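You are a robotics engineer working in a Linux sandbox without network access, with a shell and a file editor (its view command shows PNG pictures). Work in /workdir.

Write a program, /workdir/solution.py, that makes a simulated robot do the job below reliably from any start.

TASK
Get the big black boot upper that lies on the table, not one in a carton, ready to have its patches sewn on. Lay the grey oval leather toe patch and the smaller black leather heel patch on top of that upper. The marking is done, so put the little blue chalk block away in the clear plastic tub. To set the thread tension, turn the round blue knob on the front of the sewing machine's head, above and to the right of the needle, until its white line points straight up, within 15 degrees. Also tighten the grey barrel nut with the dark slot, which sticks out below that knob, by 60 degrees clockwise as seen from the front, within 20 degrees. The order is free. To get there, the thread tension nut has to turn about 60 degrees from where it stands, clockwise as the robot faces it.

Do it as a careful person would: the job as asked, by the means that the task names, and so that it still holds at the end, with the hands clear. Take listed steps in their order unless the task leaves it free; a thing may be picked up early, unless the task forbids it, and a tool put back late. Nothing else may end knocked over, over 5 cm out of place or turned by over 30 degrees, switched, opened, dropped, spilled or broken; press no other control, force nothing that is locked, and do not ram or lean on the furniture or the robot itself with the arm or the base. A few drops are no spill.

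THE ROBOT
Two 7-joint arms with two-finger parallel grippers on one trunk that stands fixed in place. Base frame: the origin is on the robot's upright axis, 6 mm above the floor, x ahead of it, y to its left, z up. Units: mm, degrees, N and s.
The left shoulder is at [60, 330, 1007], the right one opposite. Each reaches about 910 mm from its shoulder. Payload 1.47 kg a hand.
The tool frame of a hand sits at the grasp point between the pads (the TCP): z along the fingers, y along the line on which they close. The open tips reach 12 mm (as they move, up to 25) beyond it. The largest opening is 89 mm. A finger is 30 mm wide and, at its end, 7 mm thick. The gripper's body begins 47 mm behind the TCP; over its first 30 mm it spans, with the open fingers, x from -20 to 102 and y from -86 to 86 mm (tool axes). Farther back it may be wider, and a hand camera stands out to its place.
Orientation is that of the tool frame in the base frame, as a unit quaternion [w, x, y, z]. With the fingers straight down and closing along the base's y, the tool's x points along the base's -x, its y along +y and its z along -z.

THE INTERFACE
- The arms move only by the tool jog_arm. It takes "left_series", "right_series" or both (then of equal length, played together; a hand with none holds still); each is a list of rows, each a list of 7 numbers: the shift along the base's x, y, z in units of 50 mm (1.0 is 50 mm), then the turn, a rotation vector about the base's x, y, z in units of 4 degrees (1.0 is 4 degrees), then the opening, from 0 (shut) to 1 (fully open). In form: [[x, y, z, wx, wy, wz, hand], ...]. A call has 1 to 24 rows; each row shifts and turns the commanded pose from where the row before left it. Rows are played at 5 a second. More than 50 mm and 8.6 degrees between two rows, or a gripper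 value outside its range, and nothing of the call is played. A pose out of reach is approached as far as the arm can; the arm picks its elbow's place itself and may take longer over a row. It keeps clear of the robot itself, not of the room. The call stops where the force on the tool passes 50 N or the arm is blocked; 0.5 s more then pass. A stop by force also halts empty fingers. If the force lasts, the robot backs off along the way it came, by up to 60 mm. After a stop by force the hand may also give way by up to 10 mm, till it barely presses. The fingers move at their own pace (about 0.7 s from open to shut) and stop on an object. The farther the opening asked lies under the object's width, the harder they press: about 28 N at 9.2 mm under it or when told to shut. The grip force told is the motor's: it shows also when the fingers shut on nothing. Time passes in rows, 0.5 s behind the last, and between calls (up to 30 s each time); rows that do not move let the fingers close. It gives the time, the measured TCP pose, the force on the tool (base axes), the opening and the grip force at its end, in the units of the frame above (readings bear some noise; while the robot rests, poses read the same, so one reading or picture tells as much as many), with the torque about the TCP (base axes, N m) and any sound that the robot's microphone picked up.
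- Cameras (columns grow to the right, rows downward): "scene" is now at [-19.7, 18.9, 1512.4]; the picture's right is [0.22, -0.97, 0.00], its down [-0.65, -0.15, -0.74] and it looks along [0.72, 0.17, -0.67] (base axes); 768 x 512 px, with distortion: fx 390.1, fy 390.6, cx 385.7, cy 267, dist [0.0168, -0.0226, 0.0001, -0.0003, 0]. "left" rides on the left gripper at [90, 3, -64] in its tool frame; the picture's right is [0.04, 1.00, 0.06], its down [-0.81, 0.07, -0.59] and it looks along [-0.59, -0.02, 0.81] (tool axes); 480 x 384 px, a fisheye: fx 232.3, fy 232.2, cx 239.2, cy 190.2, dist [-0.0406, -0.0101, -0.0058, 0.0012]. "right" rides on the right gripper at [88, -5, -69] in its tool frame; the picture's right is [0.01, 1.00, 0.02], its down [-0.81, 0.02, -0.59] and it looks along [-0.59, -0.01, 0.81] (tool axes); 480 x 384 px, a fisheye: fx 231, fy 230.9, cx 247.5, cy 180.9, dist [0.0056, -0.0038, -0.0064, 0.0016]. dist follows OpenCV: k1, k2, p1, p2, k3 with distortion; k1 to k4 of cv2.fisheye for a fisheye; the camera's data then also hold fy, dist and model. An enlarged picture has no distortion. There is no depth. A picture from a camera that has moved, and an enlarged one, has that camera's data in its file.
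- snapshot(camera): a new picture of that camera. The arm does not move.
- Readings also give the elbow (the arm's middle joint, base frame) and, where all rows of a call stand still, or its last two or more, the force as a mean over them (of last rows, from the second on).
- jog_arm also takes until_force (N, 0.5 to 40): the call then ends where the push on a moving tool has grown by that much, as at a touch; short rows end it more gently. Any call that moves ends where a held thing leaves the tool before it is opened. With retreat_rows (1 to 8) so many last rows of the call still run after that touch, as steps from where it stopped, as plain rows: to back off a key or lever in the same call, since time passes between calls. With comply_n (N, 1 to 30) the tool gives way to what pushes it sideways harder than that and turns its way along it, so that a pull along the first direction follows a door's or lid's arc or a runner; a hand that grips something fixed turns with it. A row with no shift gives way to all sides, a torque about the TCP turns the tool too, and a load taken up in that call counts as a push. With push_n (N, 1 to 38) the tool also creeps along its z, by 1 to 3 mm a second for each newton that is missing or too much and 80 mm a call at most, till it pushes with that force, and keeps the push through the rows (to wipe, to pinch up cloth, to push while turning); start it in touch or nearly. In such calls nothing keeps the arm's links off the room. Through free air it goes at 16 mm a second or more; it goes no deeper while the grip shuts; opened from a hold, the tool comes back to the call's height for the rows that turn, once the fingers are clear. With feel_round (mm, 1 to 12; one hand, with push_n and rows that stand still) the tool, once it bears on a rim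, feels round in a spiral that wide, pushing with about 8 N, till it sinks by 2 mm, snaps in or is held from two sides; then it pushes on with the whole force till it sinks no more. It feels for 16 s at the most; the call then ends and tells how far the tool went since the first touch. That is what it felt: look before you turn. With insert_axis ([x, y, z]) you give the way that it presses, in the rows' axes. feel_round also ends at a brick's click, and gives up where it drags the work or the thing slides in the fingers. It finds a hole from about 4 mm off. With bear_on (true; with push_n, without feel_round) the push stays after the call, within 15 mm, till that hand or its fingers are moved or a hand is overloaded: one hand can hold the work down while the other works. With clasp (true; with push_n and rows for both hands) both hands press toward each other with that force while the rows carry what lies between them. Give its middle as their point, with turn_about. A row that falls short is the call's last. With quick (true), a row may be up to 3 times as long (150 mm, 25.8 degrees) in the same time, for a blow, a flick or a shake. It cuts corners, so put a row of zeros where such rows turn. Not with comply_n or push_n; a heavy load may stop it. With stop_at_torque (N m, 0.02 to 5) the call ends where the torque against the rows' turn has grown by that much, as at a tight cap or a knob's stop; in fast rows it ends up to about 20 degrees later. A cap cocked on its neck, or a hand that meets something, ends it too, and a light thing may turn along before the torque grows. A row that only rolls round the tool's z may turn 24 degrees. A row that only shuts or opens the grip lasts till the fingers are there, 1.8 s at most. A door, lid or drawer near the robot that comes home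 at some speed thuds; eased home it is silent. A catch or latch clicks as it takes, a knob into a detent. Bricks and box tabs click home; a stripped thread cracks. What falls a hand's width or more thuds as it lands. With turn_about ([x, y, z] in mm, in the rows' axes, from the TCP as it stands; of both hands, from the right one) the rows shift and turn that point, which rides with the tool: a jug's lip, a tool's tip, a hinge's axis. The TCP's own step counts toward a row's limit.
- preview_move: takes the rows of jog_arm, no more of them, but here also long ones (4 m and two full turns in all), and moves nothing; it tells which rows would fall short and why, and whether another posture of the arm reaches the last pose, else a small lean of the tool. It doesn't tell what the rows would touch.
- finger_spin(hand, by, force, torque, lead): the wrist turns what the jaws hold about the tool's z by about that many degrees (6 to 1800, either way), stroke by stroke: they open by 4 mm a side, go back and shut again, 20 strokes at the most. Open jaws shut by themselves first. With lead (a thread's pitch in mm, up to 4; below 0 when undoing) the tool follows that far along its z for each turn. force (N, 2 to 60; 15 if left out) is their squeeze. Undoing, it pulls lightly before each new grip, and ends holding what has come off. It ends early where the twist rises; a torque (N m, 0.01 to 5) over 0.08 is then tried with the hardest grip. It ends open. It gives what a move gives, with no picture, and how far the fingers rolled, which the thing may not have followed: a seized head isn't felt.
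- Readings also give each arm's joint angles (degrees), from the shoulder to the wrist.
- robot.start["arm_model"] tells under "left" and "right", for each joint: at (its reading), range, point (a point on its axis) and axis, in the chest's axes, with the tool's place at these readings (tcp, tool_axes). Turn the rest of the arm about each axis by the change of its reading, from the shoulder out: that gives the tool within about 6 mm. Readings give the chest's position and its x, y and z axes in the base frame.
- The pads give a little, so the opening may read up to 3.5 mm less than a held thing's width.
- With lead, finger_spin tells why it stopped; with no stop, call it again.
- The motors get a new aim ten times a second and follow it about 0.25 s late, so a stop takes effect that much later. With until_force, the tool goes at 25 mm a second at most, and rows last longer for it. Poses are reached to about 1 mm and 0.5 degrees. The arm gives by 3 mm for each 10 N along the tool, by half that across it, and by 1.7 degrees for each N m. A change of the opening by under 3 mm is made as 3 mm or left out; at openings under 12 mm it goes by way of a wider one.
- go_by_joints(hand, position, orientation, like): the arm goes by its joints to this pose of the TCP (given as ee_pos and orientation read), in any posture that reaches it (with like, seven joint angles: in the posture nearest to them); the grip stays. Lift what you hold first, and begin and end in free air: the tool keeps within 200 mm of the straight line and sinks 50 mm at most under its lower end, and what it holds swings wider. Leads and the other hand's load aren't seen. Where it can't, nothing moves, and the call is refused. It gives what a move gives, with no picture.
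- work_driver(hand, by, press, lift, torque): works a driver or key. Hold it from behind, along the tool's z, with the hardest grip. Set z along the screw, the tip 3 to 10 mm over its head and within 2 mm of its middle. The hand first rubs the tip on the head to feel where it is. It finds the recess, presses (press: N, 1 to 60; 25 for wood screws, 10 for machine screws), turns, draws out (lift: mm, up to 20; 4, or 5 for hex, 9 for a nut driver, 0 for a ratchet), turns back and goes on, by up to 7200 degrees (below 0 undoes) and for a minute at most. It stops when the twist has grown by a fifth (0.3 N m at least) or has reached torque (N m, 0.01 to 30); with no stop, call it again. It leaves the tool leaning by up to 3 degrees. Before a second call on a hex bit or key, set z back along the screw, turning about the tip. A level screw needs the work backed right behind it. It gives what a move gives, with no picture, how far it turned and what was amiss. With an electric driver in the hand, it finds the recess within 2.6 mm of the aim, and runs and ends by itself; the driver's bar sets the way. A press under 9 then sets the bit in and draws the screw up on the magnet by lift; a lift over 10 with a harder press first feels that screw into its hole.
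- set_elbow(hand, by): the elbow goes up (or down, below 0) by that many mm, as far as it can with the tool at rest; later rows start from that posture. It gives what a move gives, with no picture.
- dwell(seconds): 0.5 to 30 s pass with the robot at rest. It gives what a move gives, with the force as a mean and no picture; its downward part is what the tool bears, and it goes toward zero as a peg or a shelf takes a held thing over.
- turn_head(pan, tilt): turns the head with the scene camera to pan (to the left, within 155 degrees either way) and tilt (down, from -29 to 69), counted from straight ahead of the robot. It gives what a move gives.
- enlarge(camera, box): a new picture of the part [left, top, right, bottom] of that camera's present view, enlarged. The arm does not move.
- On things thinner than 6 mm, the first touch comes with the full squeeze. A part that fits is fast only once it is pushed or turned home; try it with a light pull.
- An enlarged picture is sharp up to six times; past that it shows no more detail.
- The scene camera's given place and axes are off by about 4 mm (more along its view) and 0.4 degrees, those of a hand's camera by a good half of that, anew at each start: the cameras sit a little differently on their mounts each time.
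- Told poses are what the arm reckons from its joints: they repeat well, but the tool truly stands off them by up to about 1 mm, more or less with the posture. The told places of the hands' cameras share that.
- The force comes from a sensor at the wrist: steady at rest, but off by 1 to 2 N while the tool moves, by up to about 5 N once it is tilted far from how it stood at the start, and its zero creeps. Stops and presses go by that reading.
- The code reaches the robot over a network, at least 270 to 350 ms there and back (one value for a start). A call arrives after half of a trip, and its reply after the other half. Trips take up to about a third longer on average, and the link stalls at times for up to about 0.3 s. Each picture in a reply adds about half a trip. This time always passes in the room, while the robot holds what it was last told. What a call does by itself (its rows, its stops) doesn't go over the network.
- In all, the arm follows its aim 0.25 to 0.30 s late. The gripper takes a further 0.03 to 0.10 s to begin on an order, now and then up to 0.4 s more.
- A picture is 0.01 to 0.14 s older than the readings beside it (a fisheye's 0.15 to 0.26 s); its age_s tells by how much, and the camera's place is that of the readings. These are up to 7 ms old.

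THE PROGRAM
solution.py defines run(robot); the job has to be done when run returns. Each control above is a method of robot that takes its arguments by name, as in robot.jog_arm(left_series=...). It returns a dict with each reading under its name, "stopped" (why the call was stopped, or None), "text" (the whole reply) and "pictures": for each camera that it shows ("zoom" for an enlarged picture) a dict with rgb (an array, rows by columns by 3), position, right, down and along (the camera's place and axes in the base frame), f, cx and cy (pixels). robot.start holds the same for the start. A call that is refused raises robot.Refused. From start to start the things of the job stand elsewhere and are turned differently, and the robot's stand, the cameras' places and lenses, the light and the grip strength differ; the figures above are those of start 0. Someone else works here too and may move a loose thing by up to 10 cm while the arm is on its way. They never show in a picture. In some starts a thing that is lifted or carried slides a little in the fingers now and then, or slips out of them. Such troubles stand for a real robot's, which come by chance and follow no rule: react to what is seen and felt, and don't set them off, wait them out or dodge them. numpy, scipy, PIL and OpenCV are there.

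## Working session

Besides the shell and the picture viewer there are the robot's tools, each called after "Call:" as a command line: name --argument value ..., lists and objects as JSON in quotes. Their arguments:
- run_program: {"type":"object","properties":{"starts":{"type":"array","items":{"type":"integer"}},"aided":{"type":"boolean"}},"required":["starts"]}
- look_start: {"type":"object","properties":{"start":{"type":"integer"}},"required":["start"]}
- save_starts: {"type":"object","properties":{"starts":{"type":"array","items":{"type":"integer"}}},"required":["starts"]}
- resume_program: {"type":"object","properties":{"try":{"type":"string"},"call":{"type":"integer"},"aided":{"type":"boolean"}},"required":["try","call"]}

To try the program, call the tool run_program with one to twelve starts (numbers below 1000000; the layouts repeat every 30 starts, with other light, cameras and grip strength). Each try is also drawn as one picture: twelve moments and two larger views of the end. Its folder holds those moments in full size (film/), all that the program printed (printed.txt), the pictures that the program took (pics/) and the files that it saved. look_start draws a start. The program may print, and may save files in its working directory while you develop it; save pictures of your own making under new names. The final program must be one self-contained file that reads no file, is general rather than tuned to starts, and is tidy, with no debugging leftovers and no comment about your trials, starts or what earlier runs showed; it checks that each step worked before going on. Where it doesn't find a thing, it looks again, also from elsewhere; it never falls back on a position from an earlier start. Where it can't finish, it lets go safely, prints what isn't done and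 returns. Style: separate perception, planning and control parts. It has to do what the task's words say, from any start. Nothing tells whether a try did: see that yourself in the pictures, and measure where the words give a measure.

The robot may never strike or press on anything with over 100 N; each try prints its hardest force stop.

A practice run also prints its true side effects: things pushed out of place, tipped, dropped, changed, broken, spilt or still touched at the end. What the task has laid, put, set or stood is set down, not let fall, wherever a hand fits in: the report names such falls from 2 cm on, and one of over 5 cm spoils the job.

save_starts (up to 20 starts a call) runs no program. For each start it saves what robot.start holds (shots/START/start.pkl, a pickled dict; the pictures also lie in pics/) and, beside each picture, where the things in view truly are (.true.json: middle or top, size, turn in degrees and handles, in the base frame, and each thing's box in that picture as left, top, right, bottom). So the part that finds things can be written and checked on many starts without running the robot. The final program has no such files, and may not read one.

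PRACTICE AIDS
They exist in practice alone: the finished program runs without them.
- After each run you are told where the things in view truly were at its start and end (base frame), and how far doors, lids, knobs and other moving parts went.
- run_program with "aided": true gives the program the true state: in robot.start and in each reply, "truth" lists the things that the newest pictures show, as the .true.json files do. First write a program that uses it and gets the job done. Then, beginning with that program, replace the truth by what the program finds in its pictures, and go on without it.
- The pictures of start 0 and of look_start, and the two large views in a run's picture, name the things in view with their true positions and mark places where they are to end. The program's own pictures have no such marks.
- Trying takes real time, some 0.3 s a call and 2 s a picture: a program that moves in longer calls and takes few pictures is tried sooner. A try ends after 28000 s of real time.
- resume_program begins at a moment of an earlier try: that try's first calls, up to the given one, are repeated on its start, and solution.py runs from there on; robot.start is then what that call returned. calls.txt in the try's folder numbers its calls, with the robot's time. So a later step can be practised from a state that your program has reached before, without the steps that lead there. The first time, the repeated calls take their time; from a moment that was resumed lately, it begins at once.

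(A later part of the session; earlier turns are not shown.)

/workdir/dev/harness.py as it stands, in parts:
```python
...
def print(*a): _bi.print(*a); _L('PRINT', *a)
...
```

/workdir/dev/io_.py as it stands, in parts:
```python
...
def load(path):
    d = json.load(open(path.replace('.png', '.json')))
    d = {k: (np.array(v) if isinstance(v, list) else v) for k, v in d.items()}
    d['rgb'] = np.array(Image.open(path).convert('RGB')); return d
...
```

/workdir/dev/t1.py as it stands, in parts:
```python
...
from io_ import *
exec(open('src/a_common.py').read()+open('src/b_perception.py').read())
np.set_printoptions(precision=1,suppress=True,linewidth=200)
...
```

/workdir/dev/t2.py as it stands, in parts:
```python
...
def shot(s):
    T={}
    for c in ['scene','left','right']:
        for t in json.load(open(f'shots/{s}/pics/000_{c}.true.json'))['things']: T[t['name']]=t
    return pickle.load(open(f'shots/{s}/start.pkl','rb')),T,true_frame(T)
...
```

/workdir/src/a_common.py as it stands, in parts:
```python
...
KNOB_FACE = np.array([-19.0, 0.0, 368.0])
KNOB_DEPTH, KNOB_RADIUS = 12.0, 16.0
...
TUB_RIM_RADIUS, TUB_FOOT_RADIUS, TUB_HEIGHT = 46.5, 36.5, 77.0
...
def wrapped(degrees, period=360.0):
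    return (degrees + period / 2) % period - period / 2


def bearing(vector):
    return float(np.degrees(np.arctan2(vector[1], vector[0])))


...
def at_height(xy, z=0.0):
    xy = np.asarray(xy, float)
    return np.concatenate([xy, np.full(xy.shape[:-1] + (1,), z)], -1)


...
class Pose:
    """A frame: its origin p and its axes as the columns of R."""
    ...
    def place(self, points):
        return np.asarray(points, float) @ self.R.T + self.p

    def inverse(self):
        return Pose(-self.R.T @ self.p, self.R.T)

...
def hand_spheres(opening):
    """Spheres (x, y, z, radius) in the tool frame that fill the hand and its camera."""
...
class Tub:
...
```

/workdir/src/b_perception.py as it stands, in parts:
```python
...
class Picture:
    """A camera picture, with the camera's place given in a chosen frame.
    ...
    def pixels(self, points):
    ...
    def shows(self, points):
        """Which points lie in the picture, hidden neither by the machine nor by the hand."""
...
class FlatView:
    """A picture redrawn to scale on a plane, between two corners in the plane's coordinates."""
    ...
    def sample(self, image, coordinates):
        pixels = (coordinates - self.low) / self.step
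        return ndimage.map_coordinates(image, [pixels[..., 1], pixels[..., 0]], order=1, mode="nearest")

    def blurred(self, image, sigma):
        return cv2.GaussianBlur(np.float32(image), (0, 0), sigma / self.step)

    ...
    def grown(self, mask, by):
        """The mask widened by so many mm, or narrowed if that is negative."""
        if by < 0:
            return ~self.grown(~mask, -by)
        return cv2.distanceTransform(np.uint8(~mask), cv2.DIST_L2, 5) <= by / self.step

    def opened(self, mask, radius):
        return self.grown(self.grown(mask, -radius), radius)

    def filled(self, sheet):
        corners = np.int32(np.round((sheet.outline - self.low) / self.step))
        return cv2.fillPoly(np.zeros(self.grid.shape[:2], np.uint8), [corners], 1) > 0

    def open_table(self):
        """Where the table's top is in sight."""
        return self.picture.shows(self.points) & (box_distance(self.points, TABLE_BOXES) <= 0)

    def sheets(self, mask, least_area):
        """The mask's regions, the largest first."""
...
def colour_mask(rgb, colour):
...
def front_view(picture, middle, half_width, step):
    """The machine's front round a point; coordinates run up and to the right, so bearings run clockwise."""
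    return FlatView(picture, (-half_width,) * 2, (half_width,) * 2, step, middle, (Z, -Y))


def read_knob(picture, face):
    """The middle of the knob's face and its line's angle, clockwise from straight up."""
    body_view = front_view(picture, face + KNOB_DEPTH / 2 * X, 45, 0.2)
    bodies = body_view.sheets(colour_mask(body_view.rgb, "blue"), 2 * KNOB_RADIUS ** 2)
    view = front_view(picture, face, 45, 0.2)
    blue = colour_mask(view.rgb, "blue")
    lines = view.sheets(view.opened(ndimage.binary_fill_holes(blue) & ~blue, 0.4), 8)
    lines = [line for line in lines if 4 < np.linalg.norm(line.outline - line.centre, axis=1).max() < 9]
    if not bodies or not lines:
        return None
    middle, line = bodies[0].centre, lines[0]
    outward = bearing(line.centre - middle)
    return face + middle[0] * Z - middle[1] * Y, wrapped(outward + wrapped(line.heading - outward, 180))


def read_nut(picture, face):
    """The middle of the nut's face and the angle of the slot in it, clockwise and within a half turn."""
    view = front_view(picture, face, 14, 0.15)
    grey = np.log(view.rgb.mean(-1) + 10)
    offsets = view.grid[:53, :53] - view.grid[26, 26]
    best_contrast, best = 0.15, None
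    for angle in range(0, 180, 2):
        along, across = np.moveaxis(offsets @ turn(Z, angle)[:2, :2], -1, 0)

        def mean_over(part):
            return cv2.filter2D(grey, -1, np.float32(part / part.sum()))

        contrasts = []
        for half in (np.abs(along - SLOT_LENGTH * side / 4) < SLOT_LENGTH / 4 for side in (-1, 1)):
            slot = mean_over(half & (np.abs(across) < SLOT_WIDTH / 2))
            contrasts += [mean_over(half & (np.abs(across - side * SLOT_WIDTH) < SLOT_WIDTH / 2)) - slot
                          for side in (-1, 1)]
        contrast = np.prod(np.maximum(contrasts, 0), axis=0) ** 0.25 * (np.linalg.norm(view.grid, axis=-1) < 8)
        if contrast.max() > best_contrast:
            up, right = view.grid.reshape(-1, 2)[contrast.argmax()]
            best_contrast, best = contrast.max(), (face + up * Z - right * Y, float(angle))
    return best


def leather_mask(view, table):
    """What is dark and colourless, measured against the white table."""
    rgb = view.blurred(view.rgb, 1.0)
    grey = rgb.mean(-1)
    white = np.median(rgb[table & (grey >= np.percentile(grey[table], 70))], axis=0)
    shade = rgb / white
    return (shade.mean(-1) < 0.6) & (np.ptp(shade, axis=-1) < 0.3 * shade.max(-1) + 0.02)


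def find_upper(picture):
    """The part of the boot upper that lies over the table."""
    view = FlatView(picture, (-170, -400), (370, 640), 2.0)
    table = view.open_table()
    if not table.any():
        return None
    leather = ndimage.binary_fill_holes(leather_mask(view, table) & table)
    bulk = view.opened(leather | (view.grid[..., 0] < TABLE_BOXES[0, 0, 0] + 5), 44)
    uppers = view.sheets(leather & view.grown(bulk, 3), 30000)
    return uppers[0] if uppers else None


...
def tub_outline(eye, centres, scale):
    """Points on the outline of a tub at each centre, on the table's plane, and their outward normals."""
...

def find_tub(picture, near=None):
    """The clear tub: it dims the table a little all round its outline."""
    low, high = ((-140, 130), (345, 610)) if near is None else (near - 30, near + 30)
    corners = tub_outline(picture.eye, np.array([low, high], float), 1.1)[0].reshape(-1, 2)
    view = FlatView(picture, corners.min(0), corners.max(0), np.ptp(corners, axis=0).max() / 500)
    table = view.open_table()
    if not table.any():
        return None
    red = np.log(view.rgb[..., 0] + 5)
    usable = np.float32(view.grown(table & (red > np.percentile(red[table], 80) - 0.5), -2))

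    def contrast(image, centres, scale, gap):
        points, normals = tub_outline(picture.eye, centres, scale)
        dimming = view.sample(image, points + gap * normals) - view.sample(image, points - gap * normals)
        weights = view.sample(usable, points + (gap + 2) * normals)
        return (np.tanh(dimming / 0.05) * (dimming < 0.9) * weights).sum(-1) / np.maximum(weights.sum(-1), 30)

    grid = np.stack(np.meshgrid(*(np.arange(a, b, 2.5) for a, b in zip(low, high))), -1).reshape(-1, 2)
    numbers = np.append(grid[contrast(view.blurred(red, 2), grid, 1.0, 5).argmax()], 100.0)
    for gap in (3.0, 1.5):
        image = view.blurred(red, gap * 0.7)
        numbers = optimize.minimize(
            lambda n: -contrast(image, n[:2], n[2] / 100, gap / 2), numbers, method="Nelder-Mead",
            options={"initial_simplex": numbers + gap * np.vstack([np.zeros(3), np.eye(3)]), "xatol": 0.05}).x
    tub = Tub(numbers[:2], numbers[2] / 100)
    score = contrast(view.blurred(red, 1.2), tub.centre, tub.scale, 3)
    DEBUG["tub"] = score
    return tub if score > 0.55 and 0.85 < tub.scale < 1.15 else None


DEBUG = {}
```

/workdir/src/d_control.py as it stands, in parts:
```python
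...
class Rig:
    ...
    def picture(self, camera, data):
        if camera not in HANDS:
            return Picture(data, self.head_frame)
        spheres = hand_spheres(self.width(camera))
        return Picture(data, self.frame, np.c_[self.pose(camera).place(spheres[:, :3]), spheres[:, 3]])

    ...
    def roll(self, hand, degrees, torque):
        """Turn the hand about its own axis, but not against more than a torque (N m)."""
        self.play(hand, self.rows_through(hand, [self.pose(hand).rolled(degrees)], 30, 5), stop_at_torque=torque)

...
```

View /tmp/m.png

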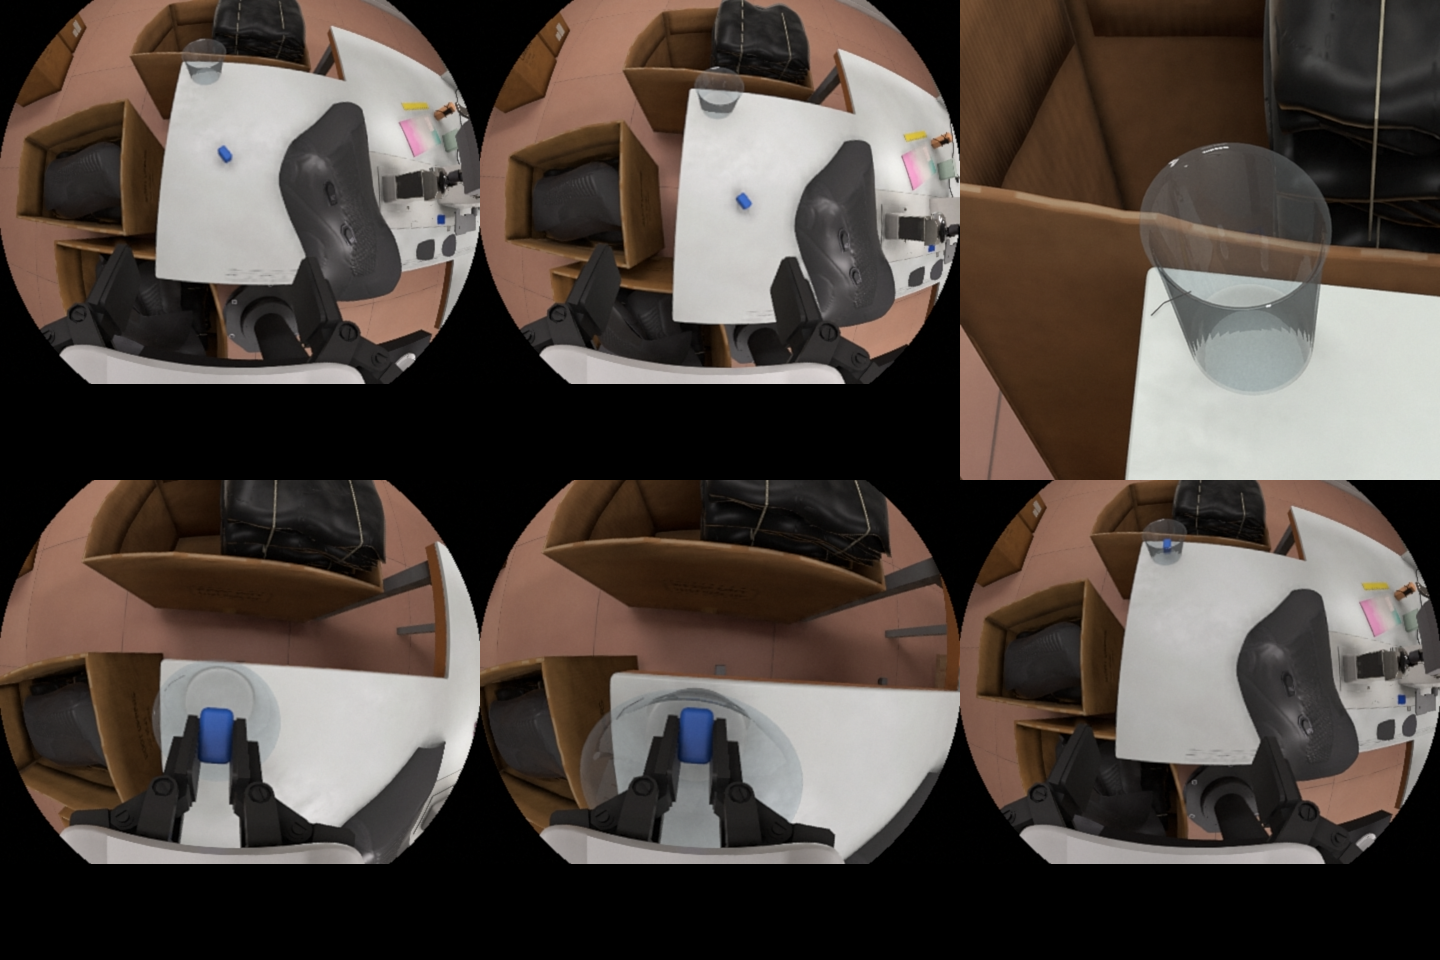

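```bash
cd /workdir && python3 - <<'EOF'
p='src/b_perception.py'; s=open(p).read()
a=s.index('def find_tub'); b=s.index('DEBUG = {}')
s=s[:a]+'''def find_tub(picture, near=None):
    """The clear tub. All round its outline it dims the white table and veils what is dark; its floor stays light."""
    low, high = ((-140, 130), (345, 610)) if near is None else (near - 30, near + 30)
    corners = tub_outline(picture.eye, np.array([low, high], float), 1.1)[0].reshape(-1, 2)
    view = FlatView(picture, corners.min(0), corners.max(0), np.ptp(corners, axis=0).max() / 500)
    table = view.open_table()
    if not table.any():
        return None
    tone = np.log((view.rgb + 5) / (table_white(view.rgb, table) + 5))
    shown = np.float32(view.grown(picture.shows(view.points), -3))
    dark = view.blurred(tone[..., 2] < -0.7, 3) * shown

    def score(tones, centres, scale, gap):
        points, normals = tub_outline(picture.eye, centres, scale)
        (red_in, blue_in), (red_out, blue_out) = ([view.sample(tones[..., channel], points + side * normals)
                                                   for channel in (0, 2)] for side in (-gap, gap))
        dimming = (red_out - red_in) * (red_in > -1.0)
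        veiling = (blue_in - blue_out) * (blue_in < -0.35)
        on_white = view.sample(tones[..., 2], points + (gap + 4) * normals) > -0.4
        weights = view.sample(shown, points)
        edge = (np.tanh(np.where(on_white, dimming, veiling) / 0.05) * weights).sum(-1)
        floor = view.sample(dark, centres[..., None, :] + 0.7 * TUB_FOOT_RADIUS * normals).mean(-1)
        return edge / np.maximum(weights.sum(-1), 30) - np.maximum(floor - 0.3, 0)

    grid = np.stack(np.meshgrid(*(np.arange(a, b, 3.0) for a, b in zip(low, high))), -1).reshape(-1, 2)
    numbers = np.append(grid[score(view.blurred(tone, 2), grid, 1.0, 5).argmax()], 100.0)
    for gap in (3.0, 1.5):
        tones = view.blurred(tone, gap * 0.7)
        numbers = optimize.minimize(
            lambda n: -score(tones, n[:2], n[2] / 100, gap / 2), numbers, method="Nelder-Mead",
            options={"initial_simplex": numbers + gap * np.vstack([np.zeros(3), np.eye(3)]), "xatol": 0.05}).x
    tub = Tub(numbers[:2], numbers[2] / 100)
    DEBUG["tub"] = round(float(score(view.blurred(tone, 1.2), tub.centre, tub.scale, 3)), 2)
    return tub if score(view.blurred(tone, 1.2), tub.centre, tub.scale, 3) > 0.6 and 0.88 < tub.scale < 1.12 else None


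'''+s[b:]
a=s.index('def leather_mask'); b=s.index('def find_upper')
s=s[:a]+'''def table_white(rgb, table):
    grey = rgb.mean(-1)
    return np.median(rgb[table & (grey >= np.percentile(grey[table], 70))], axis=0)


def leather_mask(view, table):
    """What is dark and colourless, measured against the white table."""
    rgb = view.blurred(view.rgb, 1.0)
    shade = rgb / table_white(rgb, table)
    return (shade.mean(-1) < 0.6) & (np.ptp(shade, axis=-1) < 0.3 * shade.max(-1) + 0.02)


'''+s[b:]
a=s.index('def read_knob'); b=s.index('def read_nut')
s=s[:a]+'''def read_knob(picture, face):
    """The middle of the knob's face and its line's angle, clockwise from straight up."""
    view, body_view = (front_view(picture, face + depth * X, 45, 0.2) for depth in (0, KNOB_DEPTH / 2))
    knobs, bodies = (each.sheets(colour_mask(each.rgb, "blue"), 2 * KNOB_RADIUS ** 2) for each in (view, body_view))
    if not knobs or not bodies:
        return None
    whole_knob = view.grown(view.grown(view.filled(knobs[0]), 6), -6)
    lines = [line for line in view.sheets(view.opened(whole_knob & ~colour_mask(view.rgb, "blue"), 0.4), 8)
             if 4 < np.linalg.norm(line.outline - line.centre, axis=1).max() < 9]
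    if not lines:
        return None
    middle, line = bodies[0].centre, lines[0]
    outward = bearing(line.centre - middle)
    return face + middle[0] * Z - middle[1] * Y, wrapped(outward + wrapped(line.heading - outward, 180))


'''+s[b:]
open(p,'w').write(s)
EOF
cat dev/io_.py; cat runs/017_start10/pics/216_left.json | tr -d ' \n' | cut -c1-700; ls runs/017_start10/pics | grep -v png | sed -n '60,64p'
```

```text
import json, numpy as np, glob
from PIL import Image
def load(path):
    d = json.load(open(path.replace('.png', '.json')))
    d = {k: (np.array(v) if isinstance(v, list) else v) for k, v in d.items()}
    d['rgb'] = np.array(Image.open(path).convert('RGB')); return d
def save(a, name): Image.fromarray(np.clip(a,0,255).astype(np.uint8)).save('/workdir/pics/' + name)
def mont(ims, cols, name, maxw=1600):
    ims=[np.dstack([i]*3) if i.ndim==2 else i for i in ims]
    h = max(i.shape[0] for i in ims); w = max(i.shape[1] for i in ims)
    W = np.zeros((h * ((len(ims) + cols - 1) // cols), w * cols, 3), np.uint8)
    for k, i in enumerate(ims): W[h * (k // cols):h * (k // cols) + i.shape[0], w * (k % cols):w * (k % cols) + i.shape[1]] = np.clip(i,0,255)
    im = Image.fromarray(W)
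    if im.width > maxw: im = im.resize((maxw, int(im.height * maxw / im.width)), Image.LANCZOS)
    im.save('/workdir/pics/' + name)
{"position":[914.9,370.4,982.2],"right":[0.114,-0.9921,0.0538],"down":[-0.9908,-0.1095,0.0798],"along":[-0.0732,-0.0624,-0.9954],"f":218.0,"cx":239.3,"cy":192.7,"fy":218.0,"dist":[0.0065,-0.0072,-0.0044,0.001],"model":"fisheye","age_s":0.199}
190_left.json
191_left.json
192_zoom.json
193_left.json
195_zoom.json
```

```bash
cd /workdir && cat > dev/t5.py <<'EOF'
import sys; sys.path.insert(0,'dev')
from t2 import *
from io_ import load
np.set_printoptions(precision=1,suppress=True,linewidth=200)
def campose(d): return Pose(np.array(d['position']),np.array([d['right'],d['down'],d['along']]).T)
for run in sys.argv[1:]:
    s=int(run.split('start')[1]); d,T,F=shot(s); I=F.inverse(); true=I.place(T['clear tub']['centre'])[:2]; print(run,true,T['clear tub']['size'])
    tool=Pose(np.array(d['left_ee_pos']),Rotation.from_quat(np.roll(d['left_orientation'],-1)).as_matrix()); tool_in_cam=campose(d['pictures']['left']).inverse()@tool
    for f in sorted(glob.glob(f'runs/{run}/pics/*.png'))[3:]:
        if s==10 and int(f.split('/')[-1][:3])>270: break
        data=load(f); pic=Picture(data,F); tag=f.split('/')[-1][:-4]
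        px=pic.pixels(KNOB_FACE)/pic.size
        if 'zoom' in f and np.abs(px-.5).max()<.2 and np.linalg.norm(pic.eye-KNOB_FACE)<250:
            r=read_knob(pic,KNOB_FACE); print(tag,'knob',r and (r[0],round(r[1])),end='; '); continue
        px=pic.pixels(at_height(true,30))/pic.size
        if np.abs(px-.5).max()>.47 or 'right' in f or np.linalg.norm(pic.eye[:2]-true)>450: continue
        if 'left' in f:
            sp=hand_spheres(89 if pic.eye[2]>300 else 18); pic=Picture(data,F,np.c_[(I@campose(data)@tool_in_cam).place(sp[:,:3]),sp[:,3]])
        t0=time.time(); t=find_tub(pic,true+(7,-9) if 'zoom' in f else None)
        print(tag,'z%d'%pic.eye[2],t and (t.centre-true,round(t.scale,2)),DEBUG.get('tub'),'%.1fs'%(time.time()-t0))
EOF
python3 dev/t5.py 017_start10 017_start3 016_start4 | sed 's/np.float64//g; s/array//g'
```

```text
017_start10 [319.7 561.1] [96.0, 94.0, 79.0]
024_zoom knob (([-19. ,   0.9, 369.1]), -70); 029_zoom knob (([-19. ,   0.6, 369.2]), -70); 035_zoom knob (([-19. ,   0.6, 369.3]), -70); 041_zoom knob (([-19. ,   0.7, 369.3]), -70); 047_zoom knob (([-19. ,   0.8, 369.4]), -70); 053_zoom knob (([-19. ,   0.6, 369.4]), -70); 059_zoom knob (([-19. ,   0.6, 369.4]), -70); 065_zoom knob (([-19. ,   0.7, 369.5]), -70); 141_left z431 (([4.7, 2.3]), (1.03)) 1.0 0.8s
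143_left z431 (([4.6, 2.3]), (1.03)) 1.0 0.8s
145_left z431 (([4.7, 2.3]), (1.03)) 1.0 0.8s
149_left z430 (([4.7, 2.2]), (1.03)) 0.97 0.8s
150_left z430 (([4.2, 2.1]), (1.03)) 0.99 0.8s
152_left z430 (([3.8, 2. ]), (1.03)) 0.99 0.8s
164_left z431 (([4.6, 1.6]), (1.03)) 1.0 0.8s
165_left z431 (([4.6, 1.6]), (1.03)) 1.0 0.8s
167_left z431 (([4.5, 1.8]), (1.03)) 1.0 0.8s
190_left z431 (([4.4, 1.9]), (1.02)) 1.0 0.9s
191_left z431 (([4.5, 1.9]), (1.02)) 1.0 0.8s
193_left z431 (([4.5, 1.9]), (1.02)) 1.0 0.8s
195_zoom z431 (([3. , 0.5]), (1.02)) 1.0 0.3s
197_left z431 (([4.6, 2.1]), (1.03)) 1.0 0.8s
198_left z431 (([4.6, 2.1]), (1.03)) 1.0 0.8s
200_left z431 (([4.3, 1.9]), (1.02)) 1.0 0.8s
201_zoom z431 (([2.9, 0.9]), (1.02)) 1.0 0.3s
213_left z239 None 0.56 0.8s
216_left z230 (([23.8,  1.6]), (1.01)) 0.65 0.8s
218_left z151 None 0.56 0.8s
225_left z430 (([3. , 1.6]), (1.03)) 1.0 0.8s
226_left z430 (([3.1, 1.6]), (1.03)) 1.0 0.8s
227_zoom z430 (([1.2, 0.2]), (1.02)) 1.0 0.4s
228_left z430 (([2.9, 1.6]), (1.03)) 1.0 0.8s
232_left z431 (([1.6, 1.1]), (1.03)) 0.96 0.9s
233_left z431 (([1.6, 1.1]), (1.03)) 0.95 0.8s
234_zoom z431 (([-0.5, -0.3]), (1.02)) 0.94 0.4s
235_left z431 (([1.1, 1.4]), (1.02)) 0.96 0.8s
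258_left z431 (([2.5, 1.6]), (1.03)) 1.0 0.8s
259_left z431 (([2.5, 1.6]), (1.03)) 1.0 0.8s
260_zoom z431 (([1.1, 0.2]), (1.02)) 1.0 0.4s
261_left z431 (([2.6, 1.6]), (1.03)) 1.0 0.8s
265_left z431 (([0.9, 1.2]), (1.01)) 0.99 0.8s
266_left z431 (([0.9, 1. ]), (1.01)) 0.99 0.8s
267_zoom z431 (([-0.6, -0.6]), (1.02)) 0.94 0.4s
268_left z431 (([0.8, 0.9]), (1.02)) 0.99 0.8s
017_start3 [132.7 524.2] [91.0, 89.0, 75.0]
026_zoom knob (([-19. ,  -3.2, 368.4]), -70); 029_zoom knob (([-19. ,  -1.1, 370.9]), -70); 043_zoom knob (([-19. ,  -3.1, 368.7]), 0); 078_left z440 (([2.3, 2.3]), (0.95)) 0.97 0.8s
079_left z440 (([1.8, 2.4]), (0.95)) 0.97 0.9s
081_left z440 (([1.9, 2.4]), (0.95)) 0.98 0.8s
082_zoom z440 (([-0.1,  1.1]), (0.96)) 0.99 0.4s
095_left z222 (([2.5, 1.5]), (0.96)) 0.95 0.8s
097_left z141 (([3., 1.]), (0.95)) 0.7 0.8s
103_left z440 (([3.4, 2.5]), (0.95)) 0.98 0.8s
105_left z440 (([3.5, 2.3]), (0.95)) 0.98 0.8s
106_zoom z440 (([1. , 1.2]), (0.96)) 0.99 0.4s
107_left z440 (([3.5, 2.7]), (0.95)) 0.97 0.8s
108_zoom z440 (([1.2, 1.4]), (0.96)) 0.99 0.4s
131_left z168 (([ 0.8, -2.1]), (0.93)) 0.81 0.9s
133_left z169 (([ 0.1, 13.2]), (0.99)) 0.69 0.8s
016_start4 [ 78.5 529.3] [93.0, 90.0, 76.0]
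091_left z439 (([-1. ,  3.1]), (0.99)) 0.97 0.8s
093_left z439 (([-2.1,  3.1]), (0.99)) 0.97 0.9s
095_left z439 (([-2.5,  3.2]), (0.98)) 0.96 0.8s
096_zoom z439 (([-3.5,  1.9]), (0.99)) 0.98 0.5s
101_left z150 (([ 2.3, -2.3]), (0.98)) 0.94 0.8s
108_left z228 (([-1.7,  1.8]), (1.0)) 0.92 0.8s
111_left z146 (([-0.4,  1.6]), (1.0)) 0.76 0.8s
117_left z437 (([-0.6,  3.5]), (0.99)) 0.97 0.8s
118_left z437 (([-0.5,  3.5]), (0.99)) 0.97 0.8s
119_zoom z437 (([-1.8,  2.6]), (0.99)) 0.98 0.5s
120_left z437 (([-0.5,  3.5]), (0.99)) 0.97 0.8s
121_zoom z437 (([-1.8,  2.7]), (0.99)) 0.98 0.5s
```

```bash
cd /workdir && wc -l src/* dev/* && cat src/a_common.py && cat dev/build.sh
```

```text
   214 src/a_common.py
   364 src/b_perception.py
   365 src/c_planning.py
   116 src/d_control.py
   354 src/e_job.py
     4 dev/build.sh
    12 dev/e1.py
    19 dev/e2.py
    20 dev/e3.py
    16 dev/e4.py
    23 dev/e5.py
    35 dev/e6.py
    19 dev/g1.py
    56 dev/harness.py
    15 dev/io_.py
     8 dev/k1.py
     3 dev/lg.sh
   158 dev/lib.py
     2 dev/mk.sh
     9 dev/mont.py
    35 dev/t1.py
    35 dev/t2.py
    15 dev/t3.py
    26 dev/t4.py
    20 dev/t5.py
     8 dev/v1.py
    47 dev/v2.py
    29 dev/x1.py
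    33 dev/x2.py
    32 dev/x3.py
  2092 total
"""Get a boot upper ready for sewing.

The robot sets the blue knob, tightens the tension nut, lays the two leather
patches on the upper and puts the chalk into the tub.

Units are mm, degrees and N. Nearly everything is reckoned in the *bench frame*,
which is found anew in every run: its origin lies on the table top under the
root of the blue knob, x points into the machine's front, y to the left, z up.

Parts: geometry and shapes, perception (pictures in, places out), planning
(places in, poses and postures out), control (talks to the robot), the job.
"""
import itertools
from contextlib import contextmanager
from dataclasses import dataclass

import cv2
import numpy as np
from scipy import ndimage, optimize
from scipy.spatial.transform import Rotation

# =============================================================================
# Geometry and shapes
# =============================================================================

X, Y, Z = np.eye(3)
HANDS = ("left", "right")
CUBE_CORNERS = np.array(list(itertools.product((-1.0, 1.0), repeat=3)))

# The sewing machine and its table, in the bench frame.
LANDMARKS = {
    "warning label": ("yellow", (20, -123, 351)),
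    "knob": ("blue", (-13, 0, 368)),
    "speed dial": ("blue", (7, -284, 176)),
    "bed sticker": ("blue", (-19, -166, 0)),
    "power switch": ("red", (-11, -296, 363)),
}
KNOB_FACE = np.array([-19.0, 0.0, 368.0])
KNOB_DEPTH, KNOB_RADIUS = 12.0, 16.0
NUT_FACE = np.array([-25.0, 46.5, 296.5])
SLOT_LENGTH, SLOT_WIDTH = 6.0, 1.2
MACHINE_BOXES = np.array([
    [(-10, 70, 255), (180, 185, 470)],      # head
    [(12, -400, 245), (140, 70, 520)],      # arm, keys and handwheel
    [(-15, -320, 335), (30, -190, 470)],    # control panel
    [(-3, -320, 0), (140, -130, 335)],      # pillar with its dials
    [(-56, -315, 60), (0, -135, 95)],       # reverse lever
    [(20, 35, 0), (100, 125, 200)],         # post
    [(20, 85, 175), (100, 145, 260)],       # needle and roller foot
    [(-10, -1200, 0), (400, -380, 130)],    # bobbin tray and winder
    [(190, -1200, 0), (500, -340, 1000)],   # thread stand
], float)
CONTROL_BOXES = np.array([
    [(-20, -17, 351), (15, 17, 385)],       # knob
    [(-27, 28, 278), (15, 65, 315)],        # nut
], float)
TABLE_BOXES = np.array([
    [(-160, -1200, -700), (362, 630, 0)],
    [(-800, -1200, -700), (-160, -275, 0)],
], float)

# The robot's shoulder bar and its neck with the head, in the base frame.
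BODY_BOXES = np.array([
    [(-150, -420, 0), (140, 420, 800)],
    [(-200, -90, 800), (0, 90, 1600)],
], float)

# Nominal sizes of the loose things; the pictures give the actual scale.
CHALK_STANDING = np.array([29.0, 17.5, 29.0])
CHALK_LYING = np.array([29.0, 29.0, 17.5])
CHALK_EDGE_RADIUS = 3.0
TUB_RIM_RADIUS, TUB_FOOT_RADIUS, TUB_HEIGHT = 46.5, 36.5, 77.0
SEAT_HEIGHT = 40.0
PATCH_AREA = (4000.0, 7800.0)

FULL_OPENING = 89.0
FINGER_WIDTH = 30.0


class Trouble(Exception):
    """A step did not go as planned."""


class Slipped(Trouble):
    """What the hand carried has left the fingers."""


def unit(vector):
    vector = np.asarray(vector, float)
    return vector / np.linalg.norm(vector, axis=-1, keepdims=True)


def turn(axis, degrees):
    return Rotation.from_rotvec(unit(axis) * np.radians(degrees)).as_matrix()


def wrapped(degrees, period=360.0):
    return (degrees + period / 2) % period - period / 2


def bearing(vector):
    return float(np.degrees(np.arctan2(vector[1], vector[0])))


def compass(count):
    """Evenly spread unit vectors in the plane."""
    angles = np.arange(count) * 2 * np.pi / count
    return np.stack([np.cos(angles), np.sin(angles)], -1)


def at_height(xy, z=0.0):
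    xy = np.asarray(xy, float)
    return np.concatenate([xy, np.full(xy.shape[:-1] + (1,), z)], -1)


@dataclass(frozen=True)
class Pose:
    """A frame: its origin p and its axes as the columns of R."""
    p: np.ndarray
    R: np.ndarray

    def __matmul__(self, other):
        return Pose(self.place(other.p), self.R @ other.R)

    def place(self, points):
        return np.asarray(points, float) @ self.R.T + self.p

    def inverse(self):
        return Pose(-self.R.T @ self.p, self.R.T)

    def shifted(self, by):
        return Pose(self.p + by, self.R)

    def advanced(self, distance):
        return self.shifted(distance * self.R[:, 2])

    def rolled(self, degrees):
        return Pose(self.p, self.R @ turn(Z, degrees))

    def step_to(self, other):
        """The shift and the rotation vector (degrees) that lead to another pose."""
        return other.p - self.p, Rotation.from_matrix(other.R @ self.R.T).as_rotvec(degrees=True)


def tip_reach(opening):
    """How far the finger tips stand out beyond the TCP."""
    return float(np.interp(opening, (0, 18, 30, 45, 65, 89), (24.5, 25.0, 24.8, 23.5, 19.8, 12.0)))


def hand_spheres(opening):
    """Spheres (x, y, z, radius) in the tool frame that fill the hand and its camera."""
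    half, tip = opening / 2, tip_reach(opening)
    knuckle = (np.interp(opening, (18, 45, 89), (48, 46, 38)), np.interp(opening, (18, 45, 89), (72, 77, 83)))
    finger = [(x, half + 3.5, tip - back, 3.5) for x in (-12, 0, 12) for back in np.arange(3.5, 42, 7)]
    finger += [(x, half + 10, tip - back, 4.5) for x in (-5, 5) for back in range(13, 48, 8)]
    finger += [(x, half + 9, tip - back, 6) for x in (-9, 9) for back in (48, 58, 68)]
    finger += [(x, half + out, tip - back, 6.5) for x in (-3, 3)
               for out, back in np.vstack([np.linspace((12, 46), (27, 60), 4), np.linspace((32, 63), knuckle, 4)])]
    finger += [(x, y, -59, 12) for x in (-16, 0, 16) for y in (8, 24, 40)]
    finger += [(0, 22, -82, 32), (0, 18, -120, 34)]
    middle = [(0, 0, z, 42) for z in (-150, -190, -230)] + [(91, 0, -80, 23), (60, 0, -103, 10)]
    return np.vstack([finger, np.multiply(finger, (1, -1, 1, 1)), middle])


def box_distance(points, boxes):
    """The distance of each point from the nearest box; negative inside of one."""
    points = np.asarray(points)[..., None, :]
    outside = np.maximum(boxes[:, 0] - points, points - boxes[:, 1])
    return (np.linalg.norm(np.maximum(outside, 0), axis=-1) + np.minimum(outside.max(-1), 0)).min(-1)


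@dataclass(frozen=True)
class Sheet:
    """A flat thing as seen from above."""
    outline: np.ndarray
    centre: np.ndarray
    heading: float      # of its long axis
    area: float

    def depth_of(self, xy):
        """How far a point lies inside of the outline; negative outside."""
        return cv2.pointPolygonTest(self.outline.astype(np.float32), (float(xy[0]), float(xy[1])), True)


@dataclass(frozen=True)
class Chalk:
    pose: Pose
    size: np.ndarray

    def corner_centres(self):
        """The centres of the spheres that round its corners."""
        return self.pose.place(CUBE_CORNERS * (self.size / 2 - CHALK_EDGE_RADIUS))


@dataclass(frozen=True)
class Tub:
    centre: np.ndarray
    scale: float

    @property
    def height(self):
        return TUB_HEIGHT * self.scale

    def holds(self, chalk):
        return np.linalg.norm(chalk.pose.p[:2] - self.centre) < TUB_FOOT_RADIUS * self.scale

    def wall_distance(self, points):
        section = np.stack([np.linalg.norm(points[..., :2] - self.centre, axis=-1), points[..., 2]], -1)
        foot = np.array([TUB_FOOT_RADIUS, 0]) * self.scale - (1.5, 0)
        wall = np.array([TUB_RIM_RADIUS - TUB_FOOT_RADIUS, TUB_HEIGHT]) * self.scale
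        share = np.clip((section - foot) @ wall / (wall @ wall), 0, 1)
        return np.linalg.norm(section - foot - share[..., None] * wall, axis=-1) - 1.0


#!/bin/bash
cd /workdir
if [ "$1" = final ]; then cat src/[a-e]_*.py > solution.py; else cat src/[a-e]_*.py dev/harness.py $1 > solution.py; fi
python3 -m py_compile solution.py
```

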